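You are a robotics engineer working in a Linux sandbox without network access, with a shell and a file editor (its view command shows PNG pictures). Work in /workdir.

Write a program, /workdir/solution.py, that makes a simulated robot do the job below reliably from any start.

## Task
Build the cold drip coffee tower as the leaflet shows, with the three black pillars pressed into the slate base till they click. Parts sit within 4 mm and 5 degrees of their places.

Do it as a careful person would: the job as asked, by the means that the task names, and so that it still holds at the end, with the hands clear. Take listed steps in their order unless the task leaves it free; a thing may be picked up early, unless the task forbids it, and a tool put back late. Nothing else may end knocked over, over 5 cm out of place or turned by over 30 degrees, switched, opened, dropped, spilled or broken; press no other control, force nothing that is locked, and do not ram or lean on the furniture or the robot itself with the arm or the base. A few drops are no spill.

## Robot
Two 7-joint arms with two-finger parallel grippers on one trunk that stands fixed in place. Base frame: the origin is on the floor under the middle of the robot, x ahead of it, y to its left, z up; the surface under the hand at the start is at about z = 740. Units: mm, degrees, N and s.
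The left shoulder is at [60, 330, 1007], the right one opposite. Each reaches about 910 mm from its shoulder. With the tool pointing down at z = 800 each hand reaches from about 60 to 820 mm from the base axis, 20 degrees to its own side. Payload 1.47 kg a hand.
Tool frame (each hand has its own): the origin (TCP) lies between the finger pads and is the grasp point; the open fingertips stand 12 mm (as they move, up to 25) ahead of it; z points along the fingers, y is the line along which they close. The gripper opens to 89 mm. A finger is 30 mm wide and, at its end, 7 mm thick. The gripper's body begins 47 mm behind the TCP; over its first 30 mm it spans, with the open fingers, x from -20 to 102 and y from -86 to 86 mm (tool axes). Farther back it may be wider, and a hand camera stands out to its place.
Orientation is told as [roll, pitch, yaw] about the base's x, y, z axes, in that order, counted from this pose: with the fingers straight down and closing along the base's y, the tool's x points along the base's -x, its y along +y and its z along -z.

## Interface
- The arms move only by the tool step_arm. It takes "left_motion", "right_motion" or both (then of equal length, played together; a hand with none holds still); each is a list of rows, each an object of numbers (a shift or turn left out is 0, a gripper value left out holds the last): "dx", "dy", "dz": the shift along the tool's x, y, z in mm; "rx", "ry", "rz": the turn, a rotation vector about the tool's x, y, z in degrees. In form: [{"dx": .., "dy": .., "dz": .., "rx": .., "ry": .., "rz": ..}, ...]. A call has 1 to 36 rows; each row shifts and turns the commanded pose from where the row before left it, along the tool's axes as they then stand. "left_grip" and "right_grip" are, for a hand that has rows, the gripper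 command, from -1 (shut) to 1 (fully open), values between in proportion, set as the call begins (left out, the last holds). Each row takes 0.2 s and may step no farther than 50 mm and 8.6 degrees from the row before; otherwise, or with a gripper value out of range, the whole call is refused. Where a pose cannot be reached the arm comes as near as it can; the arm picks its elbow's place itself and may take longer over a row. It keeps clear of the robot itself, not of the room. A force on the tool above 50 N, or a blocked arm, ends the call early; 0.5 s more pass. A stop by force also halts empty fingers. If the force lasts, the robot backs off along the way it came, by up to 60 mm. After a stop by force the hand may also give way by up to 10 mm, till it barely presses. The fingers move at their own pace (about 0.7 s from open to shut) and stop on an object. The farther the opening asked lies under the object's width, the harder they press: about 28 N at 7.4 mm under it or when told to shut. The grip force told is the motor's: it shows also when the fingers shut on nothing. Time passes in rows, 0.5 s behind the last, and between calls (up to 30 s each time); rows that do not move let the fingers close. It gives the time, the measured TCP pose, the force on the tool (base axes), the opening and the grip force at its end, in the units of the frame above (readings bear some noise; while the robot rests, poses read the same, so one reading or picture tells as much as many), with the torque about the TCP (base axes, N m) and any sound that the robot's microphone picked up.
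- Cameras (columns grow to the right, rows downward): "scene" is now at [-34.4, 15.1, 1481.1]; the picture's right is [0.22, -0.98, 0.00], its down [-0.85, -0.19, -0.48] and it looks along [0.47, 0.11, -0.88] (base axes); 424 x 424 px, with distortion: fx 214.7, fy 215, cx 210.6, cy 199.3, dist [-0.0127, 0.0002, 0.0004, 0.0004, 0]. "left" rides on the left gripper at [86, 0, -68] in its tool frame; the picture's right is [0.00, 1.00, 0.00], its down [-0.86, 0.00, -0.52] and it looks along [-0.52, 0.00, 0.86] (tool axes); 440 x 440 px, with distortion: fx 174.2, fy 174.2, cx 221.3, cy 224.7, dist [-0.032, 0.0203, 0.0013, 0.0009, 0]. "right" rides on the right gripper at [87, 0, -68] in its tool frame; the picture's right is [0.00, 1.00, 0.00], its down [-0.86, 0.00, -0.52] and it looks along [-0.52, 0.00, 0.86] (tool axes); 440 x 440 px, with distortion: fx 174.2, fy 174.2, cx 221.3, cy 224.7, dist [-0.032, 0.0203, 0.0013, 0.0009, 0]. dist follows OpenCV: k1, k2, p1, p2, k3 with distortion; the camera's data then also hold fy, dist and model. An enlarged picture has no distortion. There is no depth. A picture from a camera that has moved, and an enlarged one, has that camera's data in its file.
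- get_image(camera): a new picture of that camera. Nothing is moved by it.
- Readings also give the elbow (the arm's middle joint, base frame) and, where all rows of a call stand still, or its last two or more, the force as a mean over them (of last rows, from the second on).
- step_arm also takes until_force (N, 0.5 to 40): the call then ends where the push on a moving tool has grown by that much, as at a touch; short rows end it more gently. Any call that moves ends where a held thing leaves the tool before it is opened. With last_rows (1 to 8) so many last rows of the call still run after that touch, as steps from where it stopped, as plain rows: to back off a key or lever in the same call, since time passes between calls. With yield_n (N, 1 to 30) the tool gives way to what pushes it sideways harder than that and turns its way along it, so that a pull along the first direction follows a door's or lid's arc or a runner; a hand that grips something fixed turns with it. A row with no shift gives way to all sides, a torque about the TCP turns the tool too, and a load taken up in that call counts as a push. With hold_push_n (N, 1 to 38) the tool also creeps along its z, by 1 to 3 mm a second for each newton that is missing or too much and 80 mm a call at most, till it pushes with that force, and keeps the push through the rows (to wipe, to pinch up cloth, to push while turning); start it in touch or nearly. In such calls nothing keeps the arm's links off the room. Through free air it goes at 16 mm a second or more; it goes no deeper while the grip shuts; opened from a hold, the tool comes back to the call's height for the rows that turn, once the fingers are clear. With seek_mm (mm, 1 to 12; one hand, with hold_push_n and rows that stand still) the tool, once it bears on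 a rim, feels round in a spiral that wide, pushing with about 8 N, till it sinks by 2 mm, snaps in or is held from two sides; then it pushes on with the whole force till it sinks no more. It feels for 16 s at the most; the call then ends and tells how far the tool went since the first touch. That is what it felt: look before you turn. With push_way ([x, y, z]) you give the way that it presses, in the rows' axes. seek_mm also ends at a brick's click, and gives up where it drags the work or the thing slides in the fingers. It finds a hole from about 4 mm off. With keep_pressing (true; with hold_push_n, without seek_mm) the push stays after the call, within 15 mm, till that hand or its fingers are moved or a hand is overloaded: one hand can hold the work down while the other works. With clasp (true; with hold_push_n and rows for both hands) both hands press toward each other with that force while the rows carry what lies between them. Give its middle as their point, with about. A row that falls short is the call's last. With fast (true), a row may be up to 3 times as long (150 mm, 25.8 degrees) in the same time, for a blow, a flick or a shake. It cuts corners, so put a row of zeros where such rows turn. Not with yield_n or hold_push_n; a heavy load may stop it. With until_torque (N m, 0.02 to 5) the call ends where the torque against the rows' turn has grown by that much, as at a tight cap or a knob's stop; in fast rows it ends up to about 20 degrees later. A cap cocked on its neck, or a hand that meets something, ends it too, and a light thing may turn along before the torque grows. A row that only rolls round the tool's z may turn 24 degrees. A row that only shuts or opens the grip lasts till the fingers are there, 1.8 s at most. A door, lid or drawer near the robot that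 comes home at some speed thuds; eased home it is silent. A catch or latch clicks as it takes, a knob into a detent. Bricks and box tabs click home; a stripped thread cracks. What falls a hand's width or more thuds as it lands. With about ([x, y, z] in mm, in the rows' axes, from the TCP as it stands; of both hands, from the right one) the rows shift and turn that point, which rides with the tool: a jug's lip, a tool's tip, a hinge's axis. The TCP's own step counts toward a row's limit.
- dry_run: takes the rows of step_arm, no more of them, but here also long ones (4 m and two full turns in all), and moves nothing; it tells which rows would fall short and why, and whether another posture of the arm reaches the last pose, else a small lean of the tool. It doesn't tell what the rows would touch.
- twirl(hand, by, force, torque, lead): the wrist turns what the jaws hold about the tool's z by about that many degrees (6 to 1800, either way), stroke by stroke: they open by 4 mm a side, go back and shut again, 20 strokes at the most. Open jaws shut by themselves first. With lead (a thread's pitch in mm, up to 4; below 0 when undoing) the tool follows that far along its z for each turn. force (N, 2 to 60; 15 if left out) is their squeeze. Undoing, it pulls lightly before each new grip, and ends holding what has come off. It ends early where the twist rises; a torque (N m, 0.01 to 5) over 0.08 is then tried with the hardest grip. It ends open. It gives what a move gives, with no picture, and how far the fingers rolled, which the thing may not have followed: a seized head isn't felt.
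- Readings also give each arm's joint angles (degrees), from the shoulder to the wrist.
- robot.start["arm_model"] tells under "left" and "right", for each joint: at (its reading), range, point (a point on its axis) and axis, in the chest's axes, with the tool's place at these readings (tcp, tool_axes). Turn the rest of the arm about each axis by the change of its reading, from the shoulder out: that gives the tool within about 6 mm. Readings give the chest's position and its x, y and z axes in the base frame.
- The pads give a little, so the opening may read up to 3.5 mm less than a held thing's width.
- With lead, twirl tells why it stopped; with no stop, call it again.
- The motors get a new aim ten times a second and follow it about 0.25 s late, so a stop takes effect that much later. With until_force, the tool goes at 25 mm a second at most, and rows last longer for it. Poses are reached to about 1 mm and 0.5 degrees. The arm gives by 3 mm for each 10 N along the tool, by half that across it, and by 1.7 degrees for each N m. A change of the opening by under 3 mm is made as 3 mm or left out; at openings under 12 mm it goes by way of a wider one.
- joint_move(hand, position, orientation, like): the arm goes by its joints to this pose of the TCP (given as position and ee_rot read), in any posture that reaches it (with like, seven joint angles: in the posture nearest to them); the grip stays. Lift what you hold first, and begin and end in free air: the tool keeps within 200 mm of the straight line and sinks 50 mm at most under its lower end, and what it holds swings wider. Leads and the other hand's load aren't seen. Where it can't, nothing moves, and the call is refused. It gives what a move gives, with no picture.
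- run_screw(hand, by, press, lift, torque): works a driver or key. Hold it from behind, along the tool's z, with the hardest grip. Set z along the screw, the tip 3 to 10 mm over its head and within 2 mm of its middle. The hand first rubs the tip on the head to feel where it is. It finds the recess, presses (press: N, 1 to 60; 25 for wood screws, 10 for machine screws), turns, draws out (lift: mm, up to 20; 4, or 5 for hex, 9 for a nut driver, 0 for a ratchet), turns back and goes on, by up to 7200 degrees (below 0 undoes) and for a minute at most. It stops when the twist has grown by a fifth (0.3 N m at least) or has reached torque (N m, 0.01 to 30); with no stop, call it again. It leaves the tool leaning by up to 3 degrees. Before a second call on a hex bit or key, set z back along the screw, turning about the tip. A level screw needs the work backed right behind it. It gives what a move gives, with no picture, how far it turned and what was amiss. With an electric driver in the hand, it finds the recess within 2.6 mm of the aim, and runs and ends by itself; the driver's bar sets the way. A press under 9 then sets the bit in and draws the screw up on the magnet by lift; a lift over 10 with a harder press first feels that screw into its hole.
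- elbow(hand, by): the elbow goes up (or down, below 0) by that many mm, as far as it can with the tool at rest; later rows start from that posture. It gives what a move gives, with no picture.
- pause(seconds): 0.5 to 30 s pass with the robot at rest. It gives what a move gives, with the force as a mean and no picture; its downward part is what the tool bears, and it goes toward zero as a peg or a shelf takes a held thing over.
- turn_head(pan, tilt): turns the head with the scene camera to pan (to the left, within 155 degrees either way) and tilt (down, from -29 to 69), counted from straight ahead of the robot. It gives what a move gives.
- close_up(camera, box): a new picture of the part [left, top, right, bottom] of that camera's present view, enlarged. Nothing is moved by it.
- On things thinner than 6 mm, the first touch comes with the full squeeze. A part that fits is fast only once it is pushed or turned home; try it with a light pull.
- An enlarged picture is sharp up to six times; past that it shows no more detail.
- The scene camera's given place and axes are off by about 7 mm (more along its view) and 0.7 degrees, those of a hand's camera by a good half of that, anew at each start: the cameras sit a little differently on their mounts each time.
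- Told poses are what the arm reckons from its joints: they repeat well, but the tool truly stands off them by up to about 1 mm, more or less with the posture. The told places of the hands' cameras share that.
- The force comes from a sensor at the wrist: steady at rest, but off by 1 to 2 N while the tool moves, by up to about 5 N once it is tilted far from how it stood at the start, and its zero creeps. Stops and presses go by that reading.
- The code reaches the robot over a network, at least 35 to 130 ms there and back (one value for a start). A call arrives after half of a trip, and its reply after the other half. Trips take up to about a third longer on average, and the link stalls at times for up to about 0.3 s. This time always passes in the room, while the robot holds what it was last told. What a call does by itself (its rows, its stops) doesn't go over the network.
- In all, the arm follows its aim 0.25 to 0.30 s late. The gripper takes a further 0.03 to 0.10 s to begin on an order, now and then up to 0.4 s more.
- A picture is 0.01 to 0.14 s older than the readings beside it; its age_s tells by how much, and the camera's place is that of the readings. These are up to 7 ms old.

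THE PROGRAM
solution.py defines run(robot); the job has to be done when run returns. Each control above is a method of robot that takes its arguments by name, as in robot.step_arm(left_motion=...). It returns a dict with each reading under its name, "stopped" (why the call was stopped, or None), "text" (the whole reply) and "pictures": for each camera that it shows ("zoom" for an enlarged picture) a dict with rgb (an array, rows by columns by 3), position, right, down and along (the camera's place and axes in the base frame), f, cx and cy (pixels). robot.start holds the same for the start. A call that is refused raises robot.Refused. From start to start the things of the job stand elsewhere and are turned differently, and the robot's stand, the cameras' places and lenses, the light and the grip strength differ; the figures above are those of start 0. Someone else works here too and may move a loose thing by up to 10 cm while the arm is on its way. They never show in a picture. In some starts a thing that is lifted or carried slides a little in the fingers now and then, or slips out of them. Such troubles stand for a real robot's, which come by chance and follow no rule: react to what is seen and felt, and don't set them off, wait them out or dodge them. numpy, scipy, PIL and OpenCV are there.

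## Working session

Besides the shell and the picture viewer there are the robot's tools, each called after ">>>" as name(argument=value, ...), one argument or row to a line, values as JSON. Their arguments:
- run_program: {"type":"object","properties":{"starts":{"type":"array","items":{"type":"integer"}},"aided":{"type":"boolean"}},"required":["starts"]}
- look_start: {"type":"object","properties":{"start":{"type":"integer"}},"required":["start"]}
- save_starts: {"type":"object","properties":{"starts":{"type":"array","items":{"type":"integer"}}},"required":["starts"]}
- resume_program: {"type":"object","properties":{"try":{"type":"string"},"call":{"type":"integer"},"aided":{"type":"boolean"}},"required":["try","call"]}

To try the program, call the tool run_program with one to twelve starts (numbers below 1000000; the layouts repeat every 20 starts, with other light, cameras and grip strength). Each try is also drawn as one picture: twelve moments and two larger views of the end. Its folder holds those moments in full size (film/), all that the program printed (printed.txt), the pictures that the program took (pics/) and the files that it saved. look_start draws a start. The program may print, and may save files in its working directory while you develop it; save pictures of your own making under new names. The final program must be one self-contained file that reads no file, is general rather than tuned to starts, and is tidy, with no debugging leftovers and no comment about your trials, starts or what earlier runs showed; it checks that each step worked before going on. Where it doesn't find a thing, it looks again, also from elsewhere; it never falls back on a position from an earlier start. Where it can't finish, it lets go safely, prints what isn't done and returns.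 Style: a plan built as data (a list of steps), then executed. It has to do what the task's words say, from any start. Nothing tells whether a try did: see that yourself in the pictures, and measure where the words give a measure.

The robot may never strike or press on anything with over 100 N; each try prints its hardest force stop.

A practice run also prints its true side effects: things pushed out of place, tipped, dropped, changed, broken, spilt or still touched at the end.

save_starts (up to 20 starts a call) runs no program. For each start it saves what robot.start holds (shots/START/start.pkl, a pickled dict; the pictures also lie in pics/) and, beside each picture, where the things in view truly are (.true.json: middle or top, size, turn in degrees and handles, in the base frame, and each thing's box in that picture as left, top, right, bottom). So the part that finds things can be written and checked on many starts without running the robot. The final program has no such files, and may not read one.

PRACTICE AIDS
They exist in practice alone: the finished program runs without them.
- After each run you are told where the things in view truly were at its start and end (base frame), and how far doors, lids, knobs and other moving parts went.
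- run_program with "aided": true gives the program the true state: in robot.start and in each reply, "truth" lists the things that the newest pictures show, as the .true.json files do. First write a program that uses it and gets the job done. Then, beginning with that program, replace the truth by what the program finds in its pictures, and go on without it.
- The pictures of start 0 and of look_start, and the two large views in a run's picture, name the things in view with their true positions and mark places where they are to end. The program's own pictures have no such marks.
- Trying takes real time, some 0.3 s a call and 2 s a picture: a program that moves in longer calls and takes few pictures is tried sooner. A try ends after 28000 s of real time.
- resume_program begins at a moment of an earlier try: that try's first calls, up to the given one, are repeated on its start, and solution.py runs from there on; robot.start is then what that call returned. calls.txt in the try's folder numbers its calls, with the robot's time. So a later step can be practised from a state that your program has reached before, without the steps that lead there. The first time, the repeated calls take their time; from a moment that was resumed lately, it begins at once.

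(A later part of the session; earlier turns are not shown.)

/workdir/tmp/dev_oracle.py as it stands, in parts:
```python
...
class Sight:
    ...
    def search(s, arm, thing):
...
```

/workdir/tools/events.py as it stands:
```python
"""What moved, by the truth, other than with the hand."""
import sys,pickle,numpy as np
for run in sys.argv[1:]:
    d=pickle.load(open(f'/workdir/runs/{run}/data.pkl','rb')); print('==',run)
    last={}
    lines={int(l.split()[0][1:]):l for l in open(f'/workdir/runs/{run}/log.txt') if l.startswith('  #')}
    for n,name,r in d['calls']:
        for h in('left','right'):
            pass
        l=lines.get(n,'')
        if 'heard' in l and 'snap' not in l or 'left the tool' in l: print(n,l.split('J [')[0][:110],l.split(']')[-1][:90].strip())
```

View /workdir/tmp/m.png

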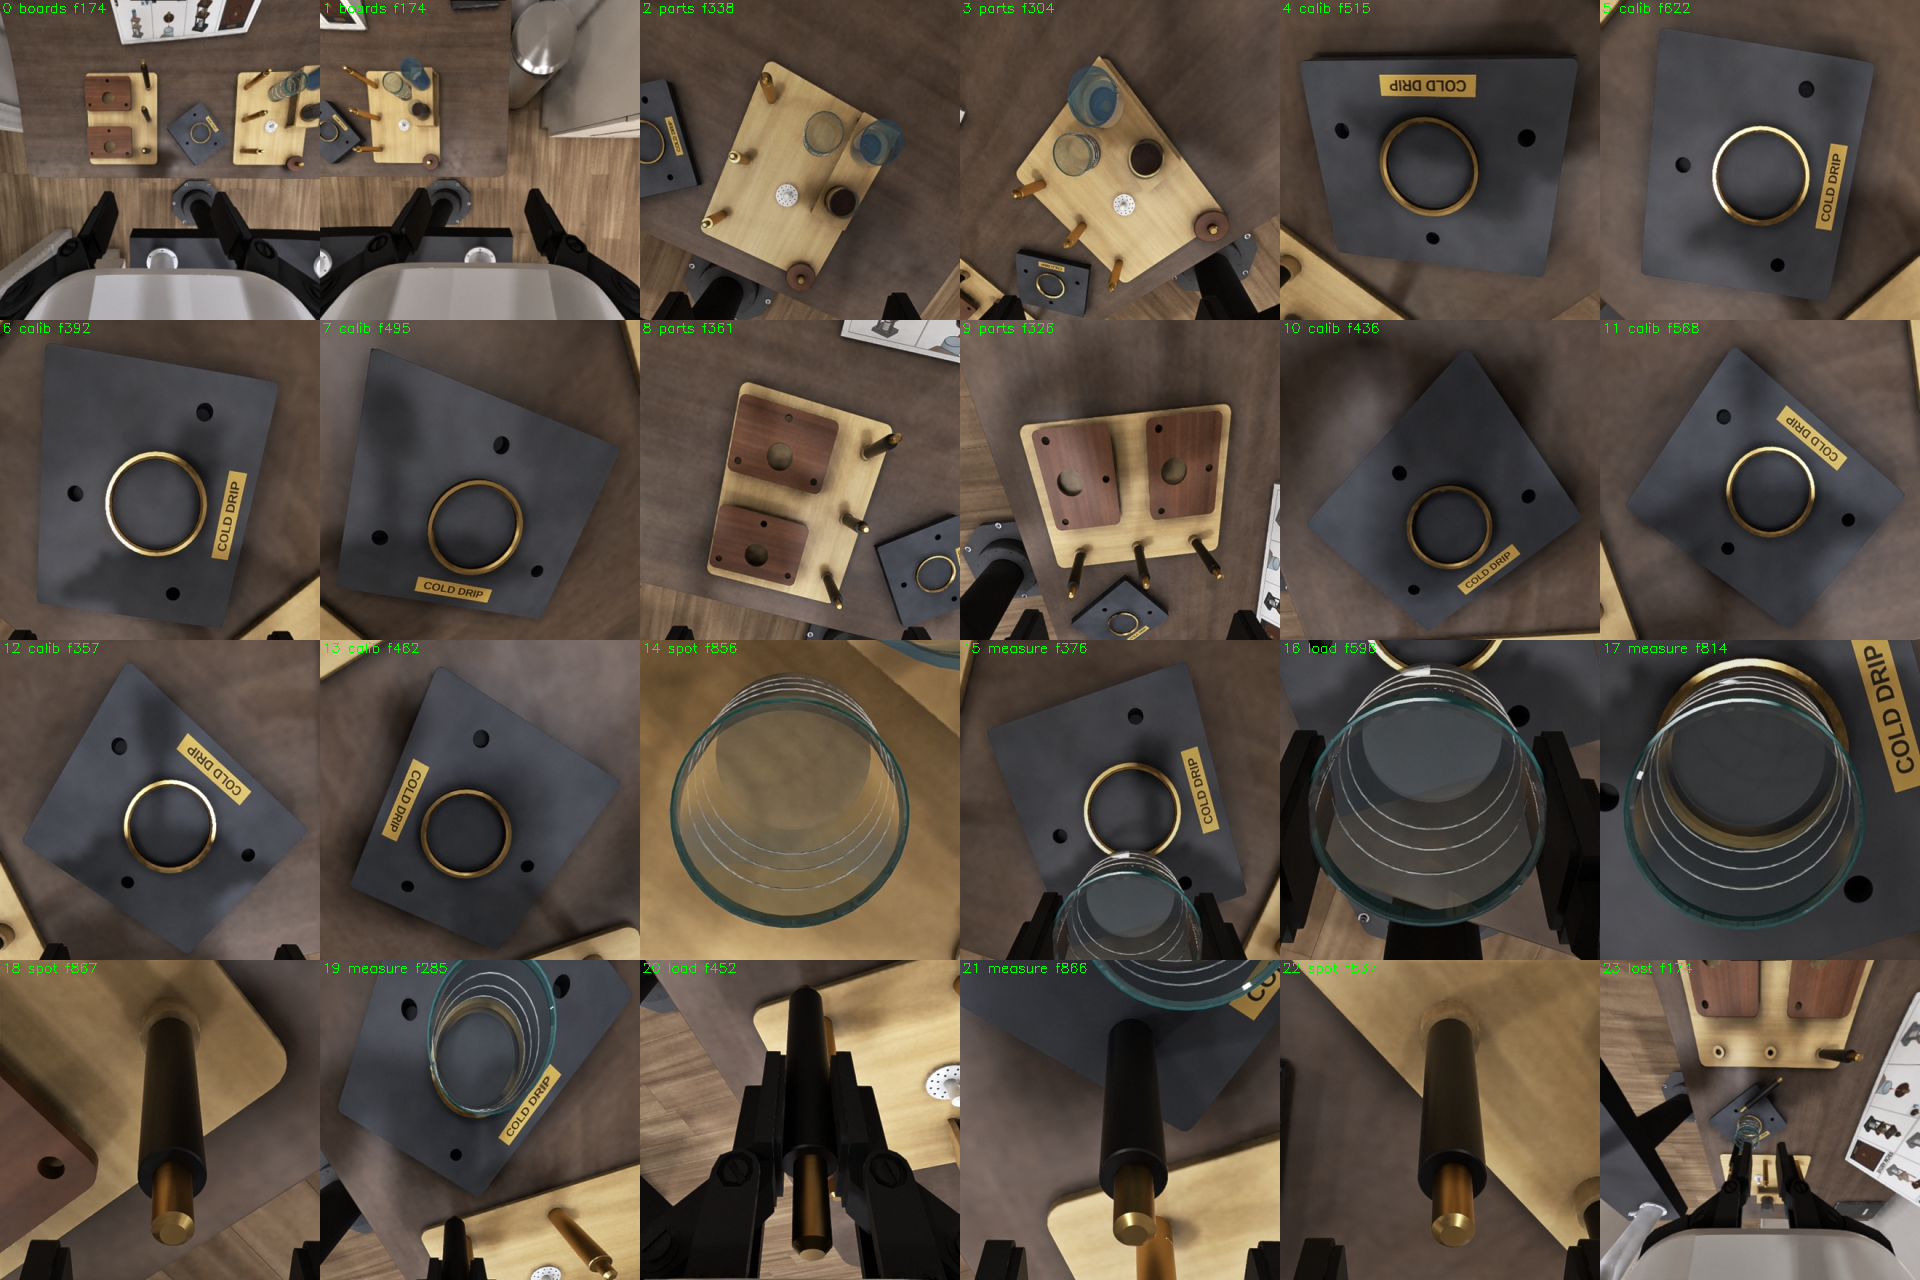

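```bash
cd /workdir && python3 tools/events.py 012_start{21,42,66,87,109,133,156,179} 011_start0; tail -42 runs/012_start42/log.txt | head -22 | cut -c1-260; for r in 109 133 179; do echo == $r; grep -B12 -A8 "left the tool" runs/012_start$r/log.txt | cut -c1-260 | head -40; done
```

```text
== 012_start21
== 012_start42
93   #93 157.1 l n15  [607.1, 297.0, 918.9] [-0.3, 0.1, -89.4] F [0.2, -0.1, -0.2] M [0.01, 0.03, 0.01] op 0.0  stopped in row 7 (left hand): the held thing left the tool; the commanded pose is now the
== 012_start66
215   #215 365.4 r n14  [516.5, -63.9, 892.9] [0.1, 32.2, -40.3] F [-0.4, -0.1, 0.6] M [0.0, -0.08, -0.01] op 41.5 heard: thud, thud
== 012_start87
193   #193 291.4 l n9  [481.0, 461.2, 806.4] [-0.4, 0.2, -92.3] F [0.2, -0.4, 0.2] M [0.05, 0.02, 0.0] op 7.5  stopped in row 6 (left hand): the held thing left the tool; the commanded pose is now the
== 012_start109
== 012_start133
== 012_start156
223   #223 388.9 r n9  [685.8, -121.8, 854.5] [8.8, -1.2, -33.1] F [0.0, 0.1, -0.2] M [-0.02, 0.0, 0.01] op 17.6  heard: crash
232   #232 403.6 r n1 {'right_grip': -0.06} [597.8, 11.1, 943.1] [0.0, 12.0, -109.8] F [-0.2, 0.1, 0.5] M [-0.04,  heard: thud
== 012_start179
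== 011_start0
  File "solution.py", line 735, in carry_out
    self.put(arm, step)
    ~~~~~~~~^^^^^^^^^^^
  File "solution.py", line 832, in g
    try: return f(self, *a, **k)
                ~^^^^^^^^^^^^^^^
  File "solution.py", line 639, in put
    self.travel(arm, aside @ raised(seated(), step.depth + 30))
    ~~~~~~~~~~~^^^^^^^^^^^^^^^^^^^^^^^^^^^^^^^^^^^^^^^^^^^^^^^^
  File "solution.py", line 488, in travel
    arm.go(*way[1:], pace=22 if arm.load else 30)
    ~~~~~~^^^^^^^^^^^^^^^^^^^^^^^^^^^^^^^^^^^^^^^
  File "solution.py", line 374, in go
    raise Failure(f"the {self.side} arm did not get through ({reply['stopped'] or 'out of reach'})")
<run_path>.Failure: the left arm did not get through (stopped in row 7 (left hand): the held thing left the tool; the commanded pose is now the measured one)

During handling of the above exception, another exception occurred:

Traceback (most recent call last):
  File "solution.py", line 823, in run
    try: _run(SPY)
         ~~~~^^^^^
== 109
== 133
== 179
```

```bash
cd /workdir && cat runs/013_start0/log.txt | cut -c1-420 | tail -50; cat tmp/exp.py
```

```text
over (2.5, 0) 126.0 [558.3, 221.6, 863.0] [-0.1, 0.0, -150.0] F [0.1, 0.2, -0.6] M [-0.03, 0.02, 0.0] None []
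touch 127.6 [558.8, 221.7, 861.0] [-0.1, 0.0, -150.0] F [0.0, 0.0, 0.0] M [0.0, 0.01, 0.0] stopped in row 5 (left hand): the force on the tool changed by as much as was asked; the commanded pose now lies on the row's line, as far along as the tool got ["stopped in row 5 (left hand): the force on the tool changed by as much as was asked; the commanded pose now lies on the row's line, as far along as the tool got"]
seek 133.6 [556.1, 224.4, 854.1] [1.3, -0.6, -149.9] F [0.3, 0.5, 0.6] M [-0.05, -0.05, 0.0] stopped in row 5 (left hand): it sank and bears again, or is held from two sides; the commanded pose is now the measured one ['the left tool went since the first touch: [-3.1, 2.7, -6.7]', 'stopped in row 5 (left hand): it sank and bears again, or is held from two sides; the commanded pose is now the measured one']
up 135.1 [555.8, 224.2, 863.4] [1.1, -0.5, -149.9] F [0.1, 0.1, -0.8] M [-0.01, 0.02, -0.01] None []
over (-2.5, 0) 136.2 [554.4, 221.4, 862.5] [-0.6, 0.0, -149.9] F [0.3, 0.2, -0.5] M [-0.03, 0.06, -0.01] None []
touch 137.6 [553.4, 221.1, 860.7] [-0.5, 0.0, -149.9] F [0.3, 0.2, -0.1] M [-0.04, 0.02, 0.0] stopped in row 4 (left hand): the force on the tool changed by as much as was asked; the commanded pose now lies on the row's line, as far along as the tool got ["stopped in row 4 (left hand): the force on the tool changed by as much as was asked; the commanded pose now lies on the row's line, as far along as the tool got"]
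seek 147.9 [557.1, 218.5, 852.8] [-1.4, 1.2, -150.1] F [0.9, 0.7, -0.6] M [0.06, -0.04, -0.02] stopped in row 5 (left hand): it sank and bears again, or is held from two sides; the commanded pose is now the measured one ['the left tool went since the first touch: [3.2, -2.3, -7.6]', 'stopped in row 5 (left hand): it sank and bears again, or is held from two sides; the commanded pose is now the measured one']
up 149.5 [557.3, 218.8, 863.5] [-1.3, 1.0, -150.1] F [0.2, 0.1, -0.7] M [-0.02, 0.04, -0.01] None []
over (0, 2.5) 150.8 [556.5, 224.4, 863.4] [0.0, -0.1, -150.1] F [0.0, 0.0, -0.5] M [0.0, 0.0, 0.0] None []
touch 152.5 [556.8, 224.4, 859.9] [0.0, -0.1, -150.1] F [0.2, 0.1, -0.1] M [-0.01, 0.01, -0.01] stopped in row 6 (left hand): the force on the tool changed by as much as was asked; the commanded pose now lies on the row's line, as far along as the tool got ["stopped in row 6 (left hand): the force on the tool changed by as much as was asked; the commanded pose now lies on the row's line, as far along as the tool got"
seek 157.7 [557.8, 220.5, 852.8] [-0.7, -0.3, -150.2] F [0.7, 0.3, 0.3] M [0.0, -0.08, -0.01] stopped in row 5 (left hand): it sank and bears again, or is held from two sides; the commanded pose is now the measured one ['the left tool went since the first touch: [0.7, -3.6, -7.1]', 'stopped in row 5 (left hand): it sank and bears again, or is held from two sides; the commanded pose is now the measured one']
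up 159.3 [557.9, 220.8, 863.0] [-0.7, -0.4, -150.1] F [0.1, 0.2, -0.7] M [-0.02, 0.01, -0.01] None []
over (-2, -2) 160.4 [554.9, 219.3, 862.5] [-0.1, -0.1, -150.1] F [0.3, 0.0, -0.5] M [0.0, 0.04, 0.0] None []
touch 162.2 [554.9, 219.1, 859.6] [-0.1, -0.1, -150.1] F [0.2, 0.1, -0.2] M [0.0, 0.04, -0.01] stopped in row 6 (left hand): the force on the tool changed by as much as was asked; the commanded pose now lies on the row's line, as far along as the tool got ["stopped in row 6 (left hand): the force on the tool changed by as much as was asked; the commanded pose now lies on the row's line, as far along as the tool got"]
seek 179.4 [550.0, 216.1, 858.1] [0.7, 0.2, -150.3] F [1.6, -1.9, 4.9] M [-0.23, -0.12, -0.01] None ['the left tool went since the first touch: [-4.9, -3.3, -1.3]']
up 180.7 [548.2, 218.9, 858.4] [0.1, -0.1, -150.3] F [0.1, -0.3, 0.2] M [-0.03, 0.02, 0.0] None []
over (2, -2) 182.2 [555.8, 221.8, 858.2] [-0.8, -0.1, -150.0] F [-0.1, 0.1, -0.7] M [-0.01, -0.02, -0.01] None []
touch 183.7 [557.3, 221.9, 857.1] [-0.7, 0.1, -150.0] F [0.9, -0.1, -0.2] M [-0.01, -0.09, 0.0] stopped in row 5 (left hand): the force on the tool changed by as much as was asked; the commanded pose now lies on the row's line, as far along as the tool got ["stopped in row 5 (left hand): the force on the tool changed by as much as was asked; the commanded pose now lies on the row's line, as far along as the tool got"
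seek 187.8 [558.9, 220.2, 845.9] [-1.7, -0.6, -150.2] F [-1.5, 0.1, 1.6] M [-0.09, 0.18, 0.01] stopped in row 5 (left hand): it sank and bears again, or is held from two sides; the commanded pose is now the measured one ['the left tool went since the first touch: [2.0, -1.2, -6.4]', 'heard: snap', 'stopped in row 5 (left hand): it sank and bears again, or is held from two sides; the commanded pose is now the measured
up 189.9 [557.9, 220.1, 857.5] [-1.4, -0.7, -150.2] F [-2.7, -1.9, -12.0] M [-0.22, -0.08, 0.03] None []
import pickle
def run(robot):
    f=open('log.txt','w')
    old=pickle.load(open('/workdir/runs/011_start0/data.pkl','rb'))['start']
    for k in old: robot.start.setdefault(k, old[k])
    a = Arm(robot, 'left')
    def show(tag,r):
        extra = [l for l in r['text'].split('\n') if not l.startswith(('left_', 'right_', 'clock', 'chest', 'head', 'left j', 'right j'))]
        print(tag, r['clock'], r['left_position'], r['left_ee_rot'], 'F', r['left_ft_force'], 'M', r['left_wrist_torque'], r['stopped'], extra, file=f, flush=True)
    over=a.pose.copy()
    def pic(): robot.close_up(camera='left', box=[140,200,300,360])
    pic()
    for off,push in (((2.5,0),6),((-2.5,0),6),((0,2.5),6),((-2,-2),6),((2,-2),30)):
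        show(f'over {off}', a.move(shift(*off)@over, pace=4))
        show('touch', a.move(shift(z=-8)@a.aim, pace=1.2, until_force=2))
        show('seek', a.read(robot.step_arm(left_motion=[{'dz':0.0}]*5, hold_push_n=push, seek_mm=5, push_way=[0,0,1])))
        a.aim=a.pose
        pic()
        show('up', a.move(shift(z=over[2,3]-a.aim[2,3])@a.aim, pace=3))
        pic()
```

```bash
cd /workdir && for r in runs/011_start0 runs/012_start*; do echo "== $r"; grep -h "^CARRY_OUT\|rim:\|FAILURE" $r/log.txt | awk '/^CARRY/{n=$0; next} {print n, "|", $0}' | cut -c11-140 | head -12; grep -h "truth.*moved" $r/log.txt | python3 -c "
import sys,re,numpy as np
for l in sys.stdin:
    v=np.array(re.search(r'\[(.*?)\]',l).group(1).split(),float)
    if np.linalg.norm(v)>2.5: print('   ',l.strip()[:110])
" | head -6; done
```

```text
== runs/011_start0
== runs/012_start109
== runs/012_start133
first black pillar |    rim: gap 11.8 at [ 0.7 -0.6] F [-2.2  0.1  6.2] p [4. 7.]
third black pillar |    rim: gap 10.4 at [ 0.8 -0. ] F [-1.6  0.5  5.6] p [ 5. -0.]
    truth drip screen moved [-2.8  0.2 -0.5] ([506.0, 217.0, 910.0], -173.0, 0, [897.0, 923.0])
== runs/012_start156
first brass pillar | FAILURE in take the brass pillar has been moved
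upper deck |    rim: gap 13.7 at [ 0.4 -0.8] F [-0.3  0.6  5.4] p [-40. -25.]
upper deck |    rim: gap 13.8 at [-0.2  0.1] F [-0.2  0.2  4. ] p [-42.  -4.]
upper deck |    rim: gap 13.9 at [1.4 0.3] F [-0.8  0.1  5. ] p [-20. -10.]
upper deck |    rim: gap 14.0 at [0.3 1.6] F [-0.1  0.8  5.2] p [-40. -23.]
upper deck |    rim: gap 13.8 at [-1.  -1.2] F [-0.2  0.4  5.6] p [-41. -14.]
upper deck |    rim: gap 13.9 at [-0.9  0.8] F [-0.5  0.3  4.3] p [-26. -17.]
upper deck |    rim: gap 13.6 at [-1.8  0. ] F [-0.7  0.   5.2] p [-23. -12.]
upper deck |    rim: gap 14.0 at [ 0.7 -2.7] F [-0.2  0.7  5.3] p [-39. -15.]
upper deck |    rim: gap 13.7 at [ 2.3 -1.1] F [-0.5  0.1  5. ] p [-22.  -2.]
upper deck |    rim: gap 13.9 at [2.6 0.9] F [-0.4  0.   5.3] p [-34.  -3.]
upper deck |    rim: gap 13.5 at [-1.6  1.9] F [-0.1  0.3  5.1] p [-36. -12.]
    truth drip screen moved [-4.2 -3.2 31.5] ([584.0, 79.0, 942.0], -6.0, 2, [928.0, 956.0])
    truth brass pillar moved [21.6 -9.   2.9] ([689.0, -119.0, 798.0], -84.0, 16, [747.0, 849.0])
    truth brass pillar moved [-69.   71.6   1.9] ([531.0, 88.0, 919.0], 160.0, 0, [869.0, 968.0])
== runs/012_start179
first black pillar |    rim: gap 8.2 at [ 0.5 -0.1] F [0.8 0.2 1.8] p [ 5. 11.]
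first black pillar |    rim: gap 11.5 at [-1.1 -0.1] F [-1.9  0.8  5.8] p [12. -7.]
first black pillar |    rim: gap 11.3 at [0.5 1.9] F [-2.   0.5  6.1] p [19.  3.]
second black pillar |    rim: gap 11.9 at [ 0.4 -0.3] F [-1.5  1.   5.6] p [11.  3.]
second black pillar |    rim: gap 11.3 at [-0.3  0.1] F [-1.8  0.6  3.9] p [-1.  0.]
second black pillar |    rim: gap 11.9 at [0.6 1.3] F [-1.2  0.3  5.1] p [-1. -2.]
== runs/012_start21
third black pillar |    rim: gap 11.0 at [ 1.  -0.2] F [-0.3  1.5  4.9] p [ -6. -19.]
third black pillar |    rim: gap 11.7 at [-0.  -0.5] F [-0.8  0.4  5.9] p [-18. -13.]
third black pillar |    rim: gap 11.7 at [0.1 1.3] F [-1.6  0.9  5.6] p [ 7. -5.]
third black pillar |    rim: gap 11.8 at [-1.3  0.4] F [-1.8  0.8  5.8] p [10. -1.]
third black pillar |    rim: gap 11.8 at [-0.7 -1.5] F [-1.3  0.6  5.8] p [-7.  3.]
third black pillar |    rim: gap 11.7 at [ 0.9 -2.2] F [-1.4  0.2  5.2] p [ -4. -10.]
third black pillar |    rim: gap 11.4 at [1.7 1.5] F [-1.1  1.   5.4] p [-17. -13.]
third black pillar |    rim: gap 11.7 at [-0.7  2.2] F [-0.9  0.4  6. ] p [-16.  -6.]
third black pillar |    rim: gap 11.7 at [-1.4 -1.3] F [-1.6  0.7  6.2] p [-2.  1.]
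third black pillar |    rim: gap 11.6 at [ 2.  -0.9] F [-2.   0.9  5.7] p [17. -2.]
third black pillar |    rim: gap 11.4 at [-1.3  1.3] F [-1.6  0.6  6.3] p [3. 5.]
third black pillar |    rim: gap 11.8 at [-2.3 -0.2] F [-1.6  0.9  6.5] p [ 1. -5.]
    truth drip screen moved [-1.8 -1.3 32.8] ([592.0, 165.0, 943.0], -77.0, 1, [929.0, 956.0])
    truth brass pillar moved [ 18.3 -18.    3.9] ([570.0, -28.0, 797.0], -90.0, 23, [748.0, 846.0])
    truth brass pillar moved [ 1.9 -4.   0.9] ([568.0, -32.0, 796.0], -91.0, 28, [748.0, 845.0])
    truth brass pillar moved [-12.7 -28.    4.7] ([529.0, -60.0, 757.0], 171.0, 90, [744.0, 770.0])
== runs/012_start42
second black pillar | FAILURE in put the left arm did not get through (stopped in row 7 (left hand): the held thing left the tool;
second black pillar | FAILURE in recover lying
second black pillar | FAILURE in carry_out lying
== runs/012_start66
    truth drip screen moved [-1.7 -3.6 32.1] ([594.0, 131.0, 942.0], 129.0, 1, [929.0, 956.0])
== runs/012_start87
third black pillar |    rim: gap 10.7 at [-0.4  0.1] F [-1.7  1.   6.1] p [-7.  0.]
third black pillar |    rim: gap 11.8 at [ 1.1 -1. ] F [-2.   1.2  6.4] p [ 6. -8.]
third black pillar |    rim: gap 10.5 at [0.7 0.6] F [-2.4  1.1  6.2] p [11. -3.]
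third black pillar |    rim: gap 11.7 at [-0.1 -2.1] F [-2.1  0.8  6.7] p [-5.  2.]
third black pillar |    rim: gap 11.7 at [-1.  -1.6] F [-1.8  1.1  6.2] p [-8. -6.]
lower deck | FAILURE in take the left arm did not get through (stopped in row 6 (left hand): the held thing left the tool; the com
first brass pillar | FAILURE in take the brass pillar has been moved
first brass pillar | FAILURE in take the fingers missed the brass pillar
first brass pillar | FAILURE in take the brass pillar has been moved
first brass pillar | FAILURE in carry_out the first brass pillar is not in its place
    truth drip screen moved [-1.5 -2.  31.3] ([560.0, 162.0, 942.0], -130.0, 2, [928.0, 956.0])
    truth brass pillar moved [ 15.3 -17.    3.9] ([517.0, -27.0, 797.0], -91.0, 23, [747.0, 847.0])
    truth brass pillar moved [ 5.2 -7.   1.1] ([516.0, -34.0, 795.0], -90.0, 31, [748.0, 843.0])
    truth brass pillar moved [-20.  -22.    4.4] ([472.0, -56.0, 757.0], 170.0, 90, [744.0, 770.0])
```

```bash
cd /workdir && awk '/^INSERT/{p=1; print} /^LET_GO/{p=0} p&&/^  #/' runs/012_start109/log.txt | sed 's/ J \[[^]]*\]//; s/stopped in row/S/; s/the force on the tool changed.*//' | cut -c1-150 | head -120
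```

```text
INSERT right beaker 
  #48 86.1 r n5 {'until_force': 6} [437.2, 51.2, 838.5] [0.0, -0.2, -99.8] F [0.1, 0.3, -0.3] M [-0.04, 0.02, 0.0] op 58.0 
  #49 87.7 r n0 {'seconds': 1} [437.2, 51.3, 838.8] [0.0, -0.2, -99.8] F [0.0, 0.2, -0.5] M [-0.02, 0.0, 0.01] op 58.0 
  #50 90.7 r n12 {'until_force': 3.5} [437.8, 51.7, 830.3] [0.1, -0.1, -99.8] F [-0.1, 0.4, 0.2] M [-0.04, -0.05, -0.01] op 58.0 S 12 (right hand): 
INSERT left first black pillar 
  #70 127.5 l n5 {'until_force': 6} [401.3, -3.0, 861.0] [0.1, -0.2, 70.1] F [0.3, 0.1, -0.2] M [0.0, 0.05, -0.01] op 18.1 
  #71 128.6 l n2  [401.3, -4.0, 860.7] [0.2, -0.2, 70.1] F [0.4, 0.2, -0.2] M [-0.02, 0.06, 0.0] op 18.1 
  #72 130.2 r n0 {'seconds': 1} [384.5, -336.6, 1079.7] [-0.2, 5.0, 178.8] F [0.1, 0.3, 0.1] M [-0.04, 0.02, 0.0] op 78.1 
  #73 132.4 l n15 {'until_force': 3.5} [401.4, -4.3, 855.3] [0.0, -0.2, 70.1] F [1.1, -0.3, -1.0] M [-0.02, -0.01, -0.01] op 18.1 S 8 (left hand): 
  #74 133.4 l n2  [401.0, -4.0, 855.3] [-0.2, -0.1, 70.1] F [2.0, -1.0, 1.8] M [-0.12, -0.09, -0.01] op 18.1 
  #75 134.5 l n2  [401.2, -4.3, 854.0] [0.0, 0.1, 70.1] F [1.2, 0.0, 4.2] M [-0.01, -0.06, 0.0] op 18.1 
  #76 135.6 l n2  [401.3, -4.1, 853.5] [-0.1, 0.2, 70.1] F [0.6, -0.6, 6.0] M [-0.02, -0.11, -0.01] op 18.1 
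  #77 136.6 l n2  [401.8, -4.6, 852.3] [0.3, -0.1, 69.7] F [0.9, 0.1, 8.3] M [-0.02, 0.02, -0.02] op 18.1 
  #78 137.7 l n2  [401.1, -4.4, 851.9] [-0.1, -0.2, 70.2] F [0.2, 1.2, 10.8] M [0.04, 0.14, -0.02] op 18.1 
  #79 138.7 l n2  [401.6, -4.3, 851.4] [0.1, 0.0, 69.7] F [-0.1, 1.2, 13.0] M [0.06, 0.14, 0.0] op 18.1 
  #80 139.8 l n2  [401.5, -3.9, 848.4] [-0.2, 0.2, 70.2] F [-0.8, 0.1, 11.5] M [0.03, 0.03, 0.0] op 18.1 heard: snap
  #81 140.8 l n2  [401.5, -3.9, 847.7] [-0.2, 0.2, 70.2] F [-0.5, -0.1, 12.6] M [0.02, 0.04, 0.0] op 18.1 
  #82 142.1 l n3  [401.3, -4.0, 847.7] [-0.3, 0.1, 70.3] F [2.7, -1.3, 0.4] M [-0.06, -0.25, -0.01] op 18.1 
INSERT left second black pillar 
  #98 170.6 l n5 {'until_force': 6} [498.4, 71.1, 863.6] [0.0, -0.1, -170.3] F [0.1, 0.0, -0.4] M [0.01, 0.01, -0.01] op 17.7 
  #99 171.6 l n2  [499.4, 71.3, 863.7] [0.0, -0.1, -170.2] F [0.3, -0.3, -0.4] M [0.06, 0.05, -0.01] op 17.7 
  #100 173.2 r n0 {'seconds': 1} [384.5, -336.6, 1079.7] [-0.2, 5.0, 178.8] F [0.0, 0.4, 0.3] M [-0.05, 0.01, -0.01] op 78.1 
  #101 175.4 l n16 {'until_force': 3.5} [500.1, 70.6, 857.4] [0.0, -0.1, -170.3] F [0.4, -0.5, -0.3] M [0.0, -0.07, -0.01] op 17.7 S 8 (left hand): 
  #102 176.5 l n2  [499.6, 71.0, 857.4] [0.3, 0.1, -169.8] F [1.6, -1.5, 1.6] M [-0.07, -0.08, -0.01] op 17.7 
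  #103 177.6 l n2  [499.9, 70.8, 855.6] [0.2, 0.0, -169.7] F [1.0, -0.8, 3.5] M [-0.05, -0.02, -0.01] op 17.7 
  #104 178.6 l n2  [499.7, 70.3, 854.9] [-0.1, 0.2, -170.3] F [0.0, -0.8, 6.1] M [-0.08, 0.01, -0.01] op 17.7 
  #105 179.7 l n2  [500.3, 70.4, 854.2] [0.0, -0.2, -169.8] F [-0.8, -0.4, 8.7] M [0.04, 0.03, 0.0] op 17.7 
  #106 180.7 l n2  [499.9, 69.9, 853.3] [-0.3, 0.0, -170.3] F [-1.1, -0.5, 10.3] M [-0.02, 0.05, -0.01] op 17.7 
  #107 181.8 l n2  [499.7, 70.3, 852.8] [0.0, 0.2, -169.9] F [-1.0, -0.4, 12.4] M [-0.01, 0.17, -0.02] op 17.7 
  #108 182.8 l n2  [500.3, 71.0, 850.0] [0.3, -0.1, -169.9] F [-0.4, -0.4, 10.9] M [-0.05, 0.06, 0.0] op 17.7 heard: snap
  #109 183.9 l n2  [500.3, 70.9, 849.3] [0.3, -0.1, -170.0] F [-1.1, -1.1, 11.3] M [0.0, 0.06, -0.01] op 17.7 
  #110 185.1 l n3  [500.1, 70.8, 849.3] [0.3, 0.0, -169.9] F [1.8, -1.7, 2.3] M [-0.09, -0.18, -0.02] op 17.7 
INSERT left third black pillar 
  #125 212.5 l n6 {'until_force': 6} [402.6, 96.4, 863.8] [-0.2, -0.1, 130.3] F [0.0, 0.3, 0.0] M [-0.03, 0.01, -0.01] op 17.7 
  #126 214.1 r n0 {'seconds': 1} [384.4, -336.6, 1079.7] [-0.2, 5.0, 178.8] F [0.0, 0.1, 0.3] M [-0.02, 0.01, 0.0] op 78.1 
  #127 216.4 l n16 {'until_force': 3.5} [403.0, 96.4, 858.1] [-0.3, 0.5, 130.3] F [0.4, -0.3, -0.1] M [-0.1, -0.12, -0.01] op 17.7 S 8 (left hand): 
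  #128 217.4 l n2  [404.2, 95.9, 858.2] [0.1, -0.3, 130.3] F [1.1, -0.2, 3.3] M [-0.05, -0.15, -0.01] op 17.7 
  #129 218.5 l n2  [404.1, 95.9, 857.0] [0.1, -0.1, 129.7] F [-0.2, 0.3, 5.4] M [-0.07, 0.01, -0.02] op 17.7 
  #130 219.6 l n2  [403.7, 96.1, 855.0] [0.0, 0.2, 130.2] F [0.1, -0.5, 4.8] M [-0.04, -0.08, -0.01] op 17.7 
  #131 220.6 l n2  [403.6, 96.1, 854.5] [0.0, 0.1, 130.2] F [-0.4, -0.3, 8.1] M [0.0, -0.02, 0.0] op 17.7 
  #132 221.8 l n2  [403.8, 96.1, 853.8] [0.0, 0.0, 130.2] F [-1.6, 0.7, 10.9] M [0.0, 0.03, 0.0] op 17.7 
  #133 222.9 l n2  [404.7, 95.7, 853.4] [0.3, -0.1, 129.6] F [-1.3, 0.7, 13.0] M [0.09, 0.07, -0.01] op 17.7 
  #134 223.9 l n2  [404.1, 95.2, 852.7] [-0.2, -0.1, 130.1] F [-0.8, 0.0, 16.1] M [0.01, 0.06, 0.0] op 17.7 
  #135 225.0 l n2  [403.9, 95.6, 848.8] [0.0, 0.2, 130.0] F [-0.9, -1.6, 12.2] M [0.02, -0.09, -0.01] op 17.7 heard: snap
  #136 226.0 l n2  [403.9, 95.7, 848.8] [0.0, 0.2, 130.0] F [-1.4, -1.4, 15.7] M [0.01, 0.06, 0.01] op 17.7 
  #137 227.3 l n3  [403.8, 95.7, 848.9] [0.0, 0.0, 130.0] F [2.0, -1.7, 2.2] M [-0.05, -0.18, 0.0] op 17.7 
INSERT left lower deck 
  #155 260.1 l n5 {'until_force': 6} [410.3, 87.3, 907.4] [0.3, 0.4, 37.3] F [-0.2, -0.3, -0.2] M [0.07, -0.03, -0.01] op 50.4 
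  #156 261.6 r n0 {'seconds': 1} [384.5, -336.6, 1079.7] [-0.2, 5.0, 178.8] F [0.0, 0.3, 0.2] M [-0.04, 0.01, 0.01] op 78.1 
  #157 267.1 l n25 {'until_force': 3.5} [410.7, 86.9, 881.9] [0.2, 0.1, 37.2] F [-0.5, -0.3, 0.9] M [-0.21, -0.08, -0.01] op 50.4 S 24 (left hand): 
INSERT right grounds cup 
  #176 301.2 r n5 {'until_force': 6} [438.8, 52.3, 940.6] [0.0, 0.3, -30.2] F [0.2, 0.1, -0.7] M [-0.03, 0.02, 0.01] op 48.5 
  #177 302.2 r n2  [439.9, 51.7, 940.4] [0.1, 0.2, -30.2] F [0.3, 0.0, -0.4] M [0.02, 0.03, 0.01] op 48.5 
  #178 303.8 r n0 {'seconds': 1} [439.8, 51.8, 940.5] [0.1, 0.2, -30.2] F [0.3, 0.1, -0.5] M [-0.01, 0.04, 0.01] op 48.5 
  #179 309.6 r n25 {'until_force': 3.5} [439.5, 51.8, 914.3] [0.1, 0.2, -30.2] F [0.3, -0.1, 0.4] M [0.03, 0.04, 0.0] op 48.5 S 25 (right hand): 
INSERT right drip screen 
  #196 335.8 r n5 {'until_force': 6} [440.7, 51.9, 958.2] [0.1, -0.1, -99.9] F [0.4, 0.1, -0.3] M [-0.01, 0.06, 0.01] op 12.0 
  #197 337.1 r n2  [439.8, 52.4, 958.5] [0.1, -0.1, -99.9] F [0.3, 0.1, -0.2] M [-0.01, 0.04, 0.01] op 12.0 
  #198 338.7 r n0 {'seconds': 1} [439.9, 52.4, 958.5] [0.1, -0.1, -99.9] F [0.3, 0.1, -0.3] M [-0.01, 0.05, 0.01] op 12.0 
  #199 343.3 r n20 {'until_force': 3.5} [440.3, 52.3, 938.1] [0.1, -0.1, -99.9] F [0.5, 0.1, 0.9] M [0.01, 0.06, 0.0] op 12.0 S 20 (right hand): 
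INSERT right first brass pillar 
  #214 371.5 r n5 {'until_force': 6} [401.3, -3.3, 960.9] [0.1, 0.0, -100.1] F [0.0, 0.0, -0.5] M [0.01, -0.01, 0.01] op 18.1 
  #215 373.1 r n0 {'seconds': 1} [401.3, -3.3, 961.0] [0.1, 0.0, -100.1] F [0.1, 0.0, -0.5] M [0.01, 0.01, 0.0] op 18.1 
  #216 376.9 r n17 {'until_force': 3.5} [401.1, -3.3, 945.4] [0.1, 0.0, -100.1] F [0.3, 0.0, 0.5] M [0.0, 0.04, 0.01] op 18.1 S 16 (right hand): 
INSERT right second brass pillar 
  #230 402.5 r n5 {'until_force': 6} [500.5, 70.8, 961.1] [-0.1, -0.1, -149.9] F [0.3, 0.2, -0.2] M [-0.03, 0.05, -0.01] op 18.1 
  #231 404.1 r n0 {'seconds': 1} [500.5, 70.8, 961.3] [-0.1, -0.1, -149.9] F [0.5, 0.4, -0.3] M [-0.05, 0.08, 0.0] op 18.1 
  #232 408.1 r n17 {'until_force': 3.5} [500.7, 71.1, 945.3] [-0.1, 0.1, -149.9] F [0.7, 0.2, 0.8] M [0.01, 0.06, 0.0] op 18.1 S 17 (right hand): 
INSERT right third brass pillar 
  #249 437.8 r n5 {'until_force': 6} [403.7, 95.5, 960.9] [0.1, 0.1, -49.9] F [0.5, 0.3, -0.6] M [-0.04, 0.09, 0.0] op 17.7 
  #250 439.4 r n0 {'seconds': 1} [403.7, 95.6, 961.1] [0.1, 0.1, -49.9] F [0.4, 0.3, -0.4] M [-0.04, 0.07, 0.01] op 17.7 
  #251 443.5 r n17 {'until_force': 3.5} [403.7, 95.8, 945.2] [0.1, 0.1, -49.9] F [0.6, 0.2, 0.6] M [0.0, 0.06, 0.0] op 17.7 S 17 (right hand): 
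INSERT left upper deck 
  #268 477.2 l n5 {'until_force': 6} [409.9, 88.4, 995.6] [0.1, -0.1, -143.0] F [0.3, -0.9, -0.9] M [0.16, 0.06, -0.02] op 50.4 
  #269 478.8 r n0 {'seconds': 1} [385.0, -337.2, 1080.6] [0.1, 5.0, 178.8] F [-0.1, 0.3, -0.4] M [-0.04, -0.01, 0.01] op 41.6 
  #270 483.0 l n19 {'until_force': 3.5} [410.3, 88.0, 978.0] [0.2, 0.0, -143.0] F [0.1, -0.6, 0.2] M [0.12, -0.02, -0.02] op 50.4 S 18 (left hand): 
INSERT right water tank 
  #287 515.1 r n10 {'until_force': 6} [438.4, 51.2, 1034.2] [0.1, -0.1, -89.9] F [0.4, -0.2, -0.9] M [0.03, 0.07, 0.01] op 60.0 
  #288 516.8 r n0 {'seconds': 1} [438.4, 51.2, 1034.3] [0.1, -0.1, -89.9] F [0.5, -0.1, -1.0] M [0.03, 0.07, 0.01] op 60.0 
  #289 520.3 r n15 {'until_force': 3.5} [438.4, 51.0, 1021.7] [0.1, -0.1, -89.9] F [0.3, 0.0, 0.1] M [-0.01, 0.03, 0.01] op 60.0 S 15 (right hand): 
INSERT right lid 
  #305 548.0 r n5 {'until_force': 6} [438.8, 52.3, 1070.6] [0.1, 0.1, -100.0] F [0.4, 0.1, -0.7] M [0.01, 0.05, 0.0] op 16.0 
  #306 549.6 r n0 {'seconds': 1} [438.8, 52.3, 1070.6] [0.1, 0.1, -100.0] F [0.5, 0.0, -0.7] M [0.01, 0.06, 0.0] op 16.0 
  #307 552.2 r n10 {'until_force': 3.5} [439.0, 52.0, 1060.5] [0.1, 0.1, -100.0] F [0.5, -0.1, 1.5] M [-0.02, 0.09, 0.01] op 16.0 
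```

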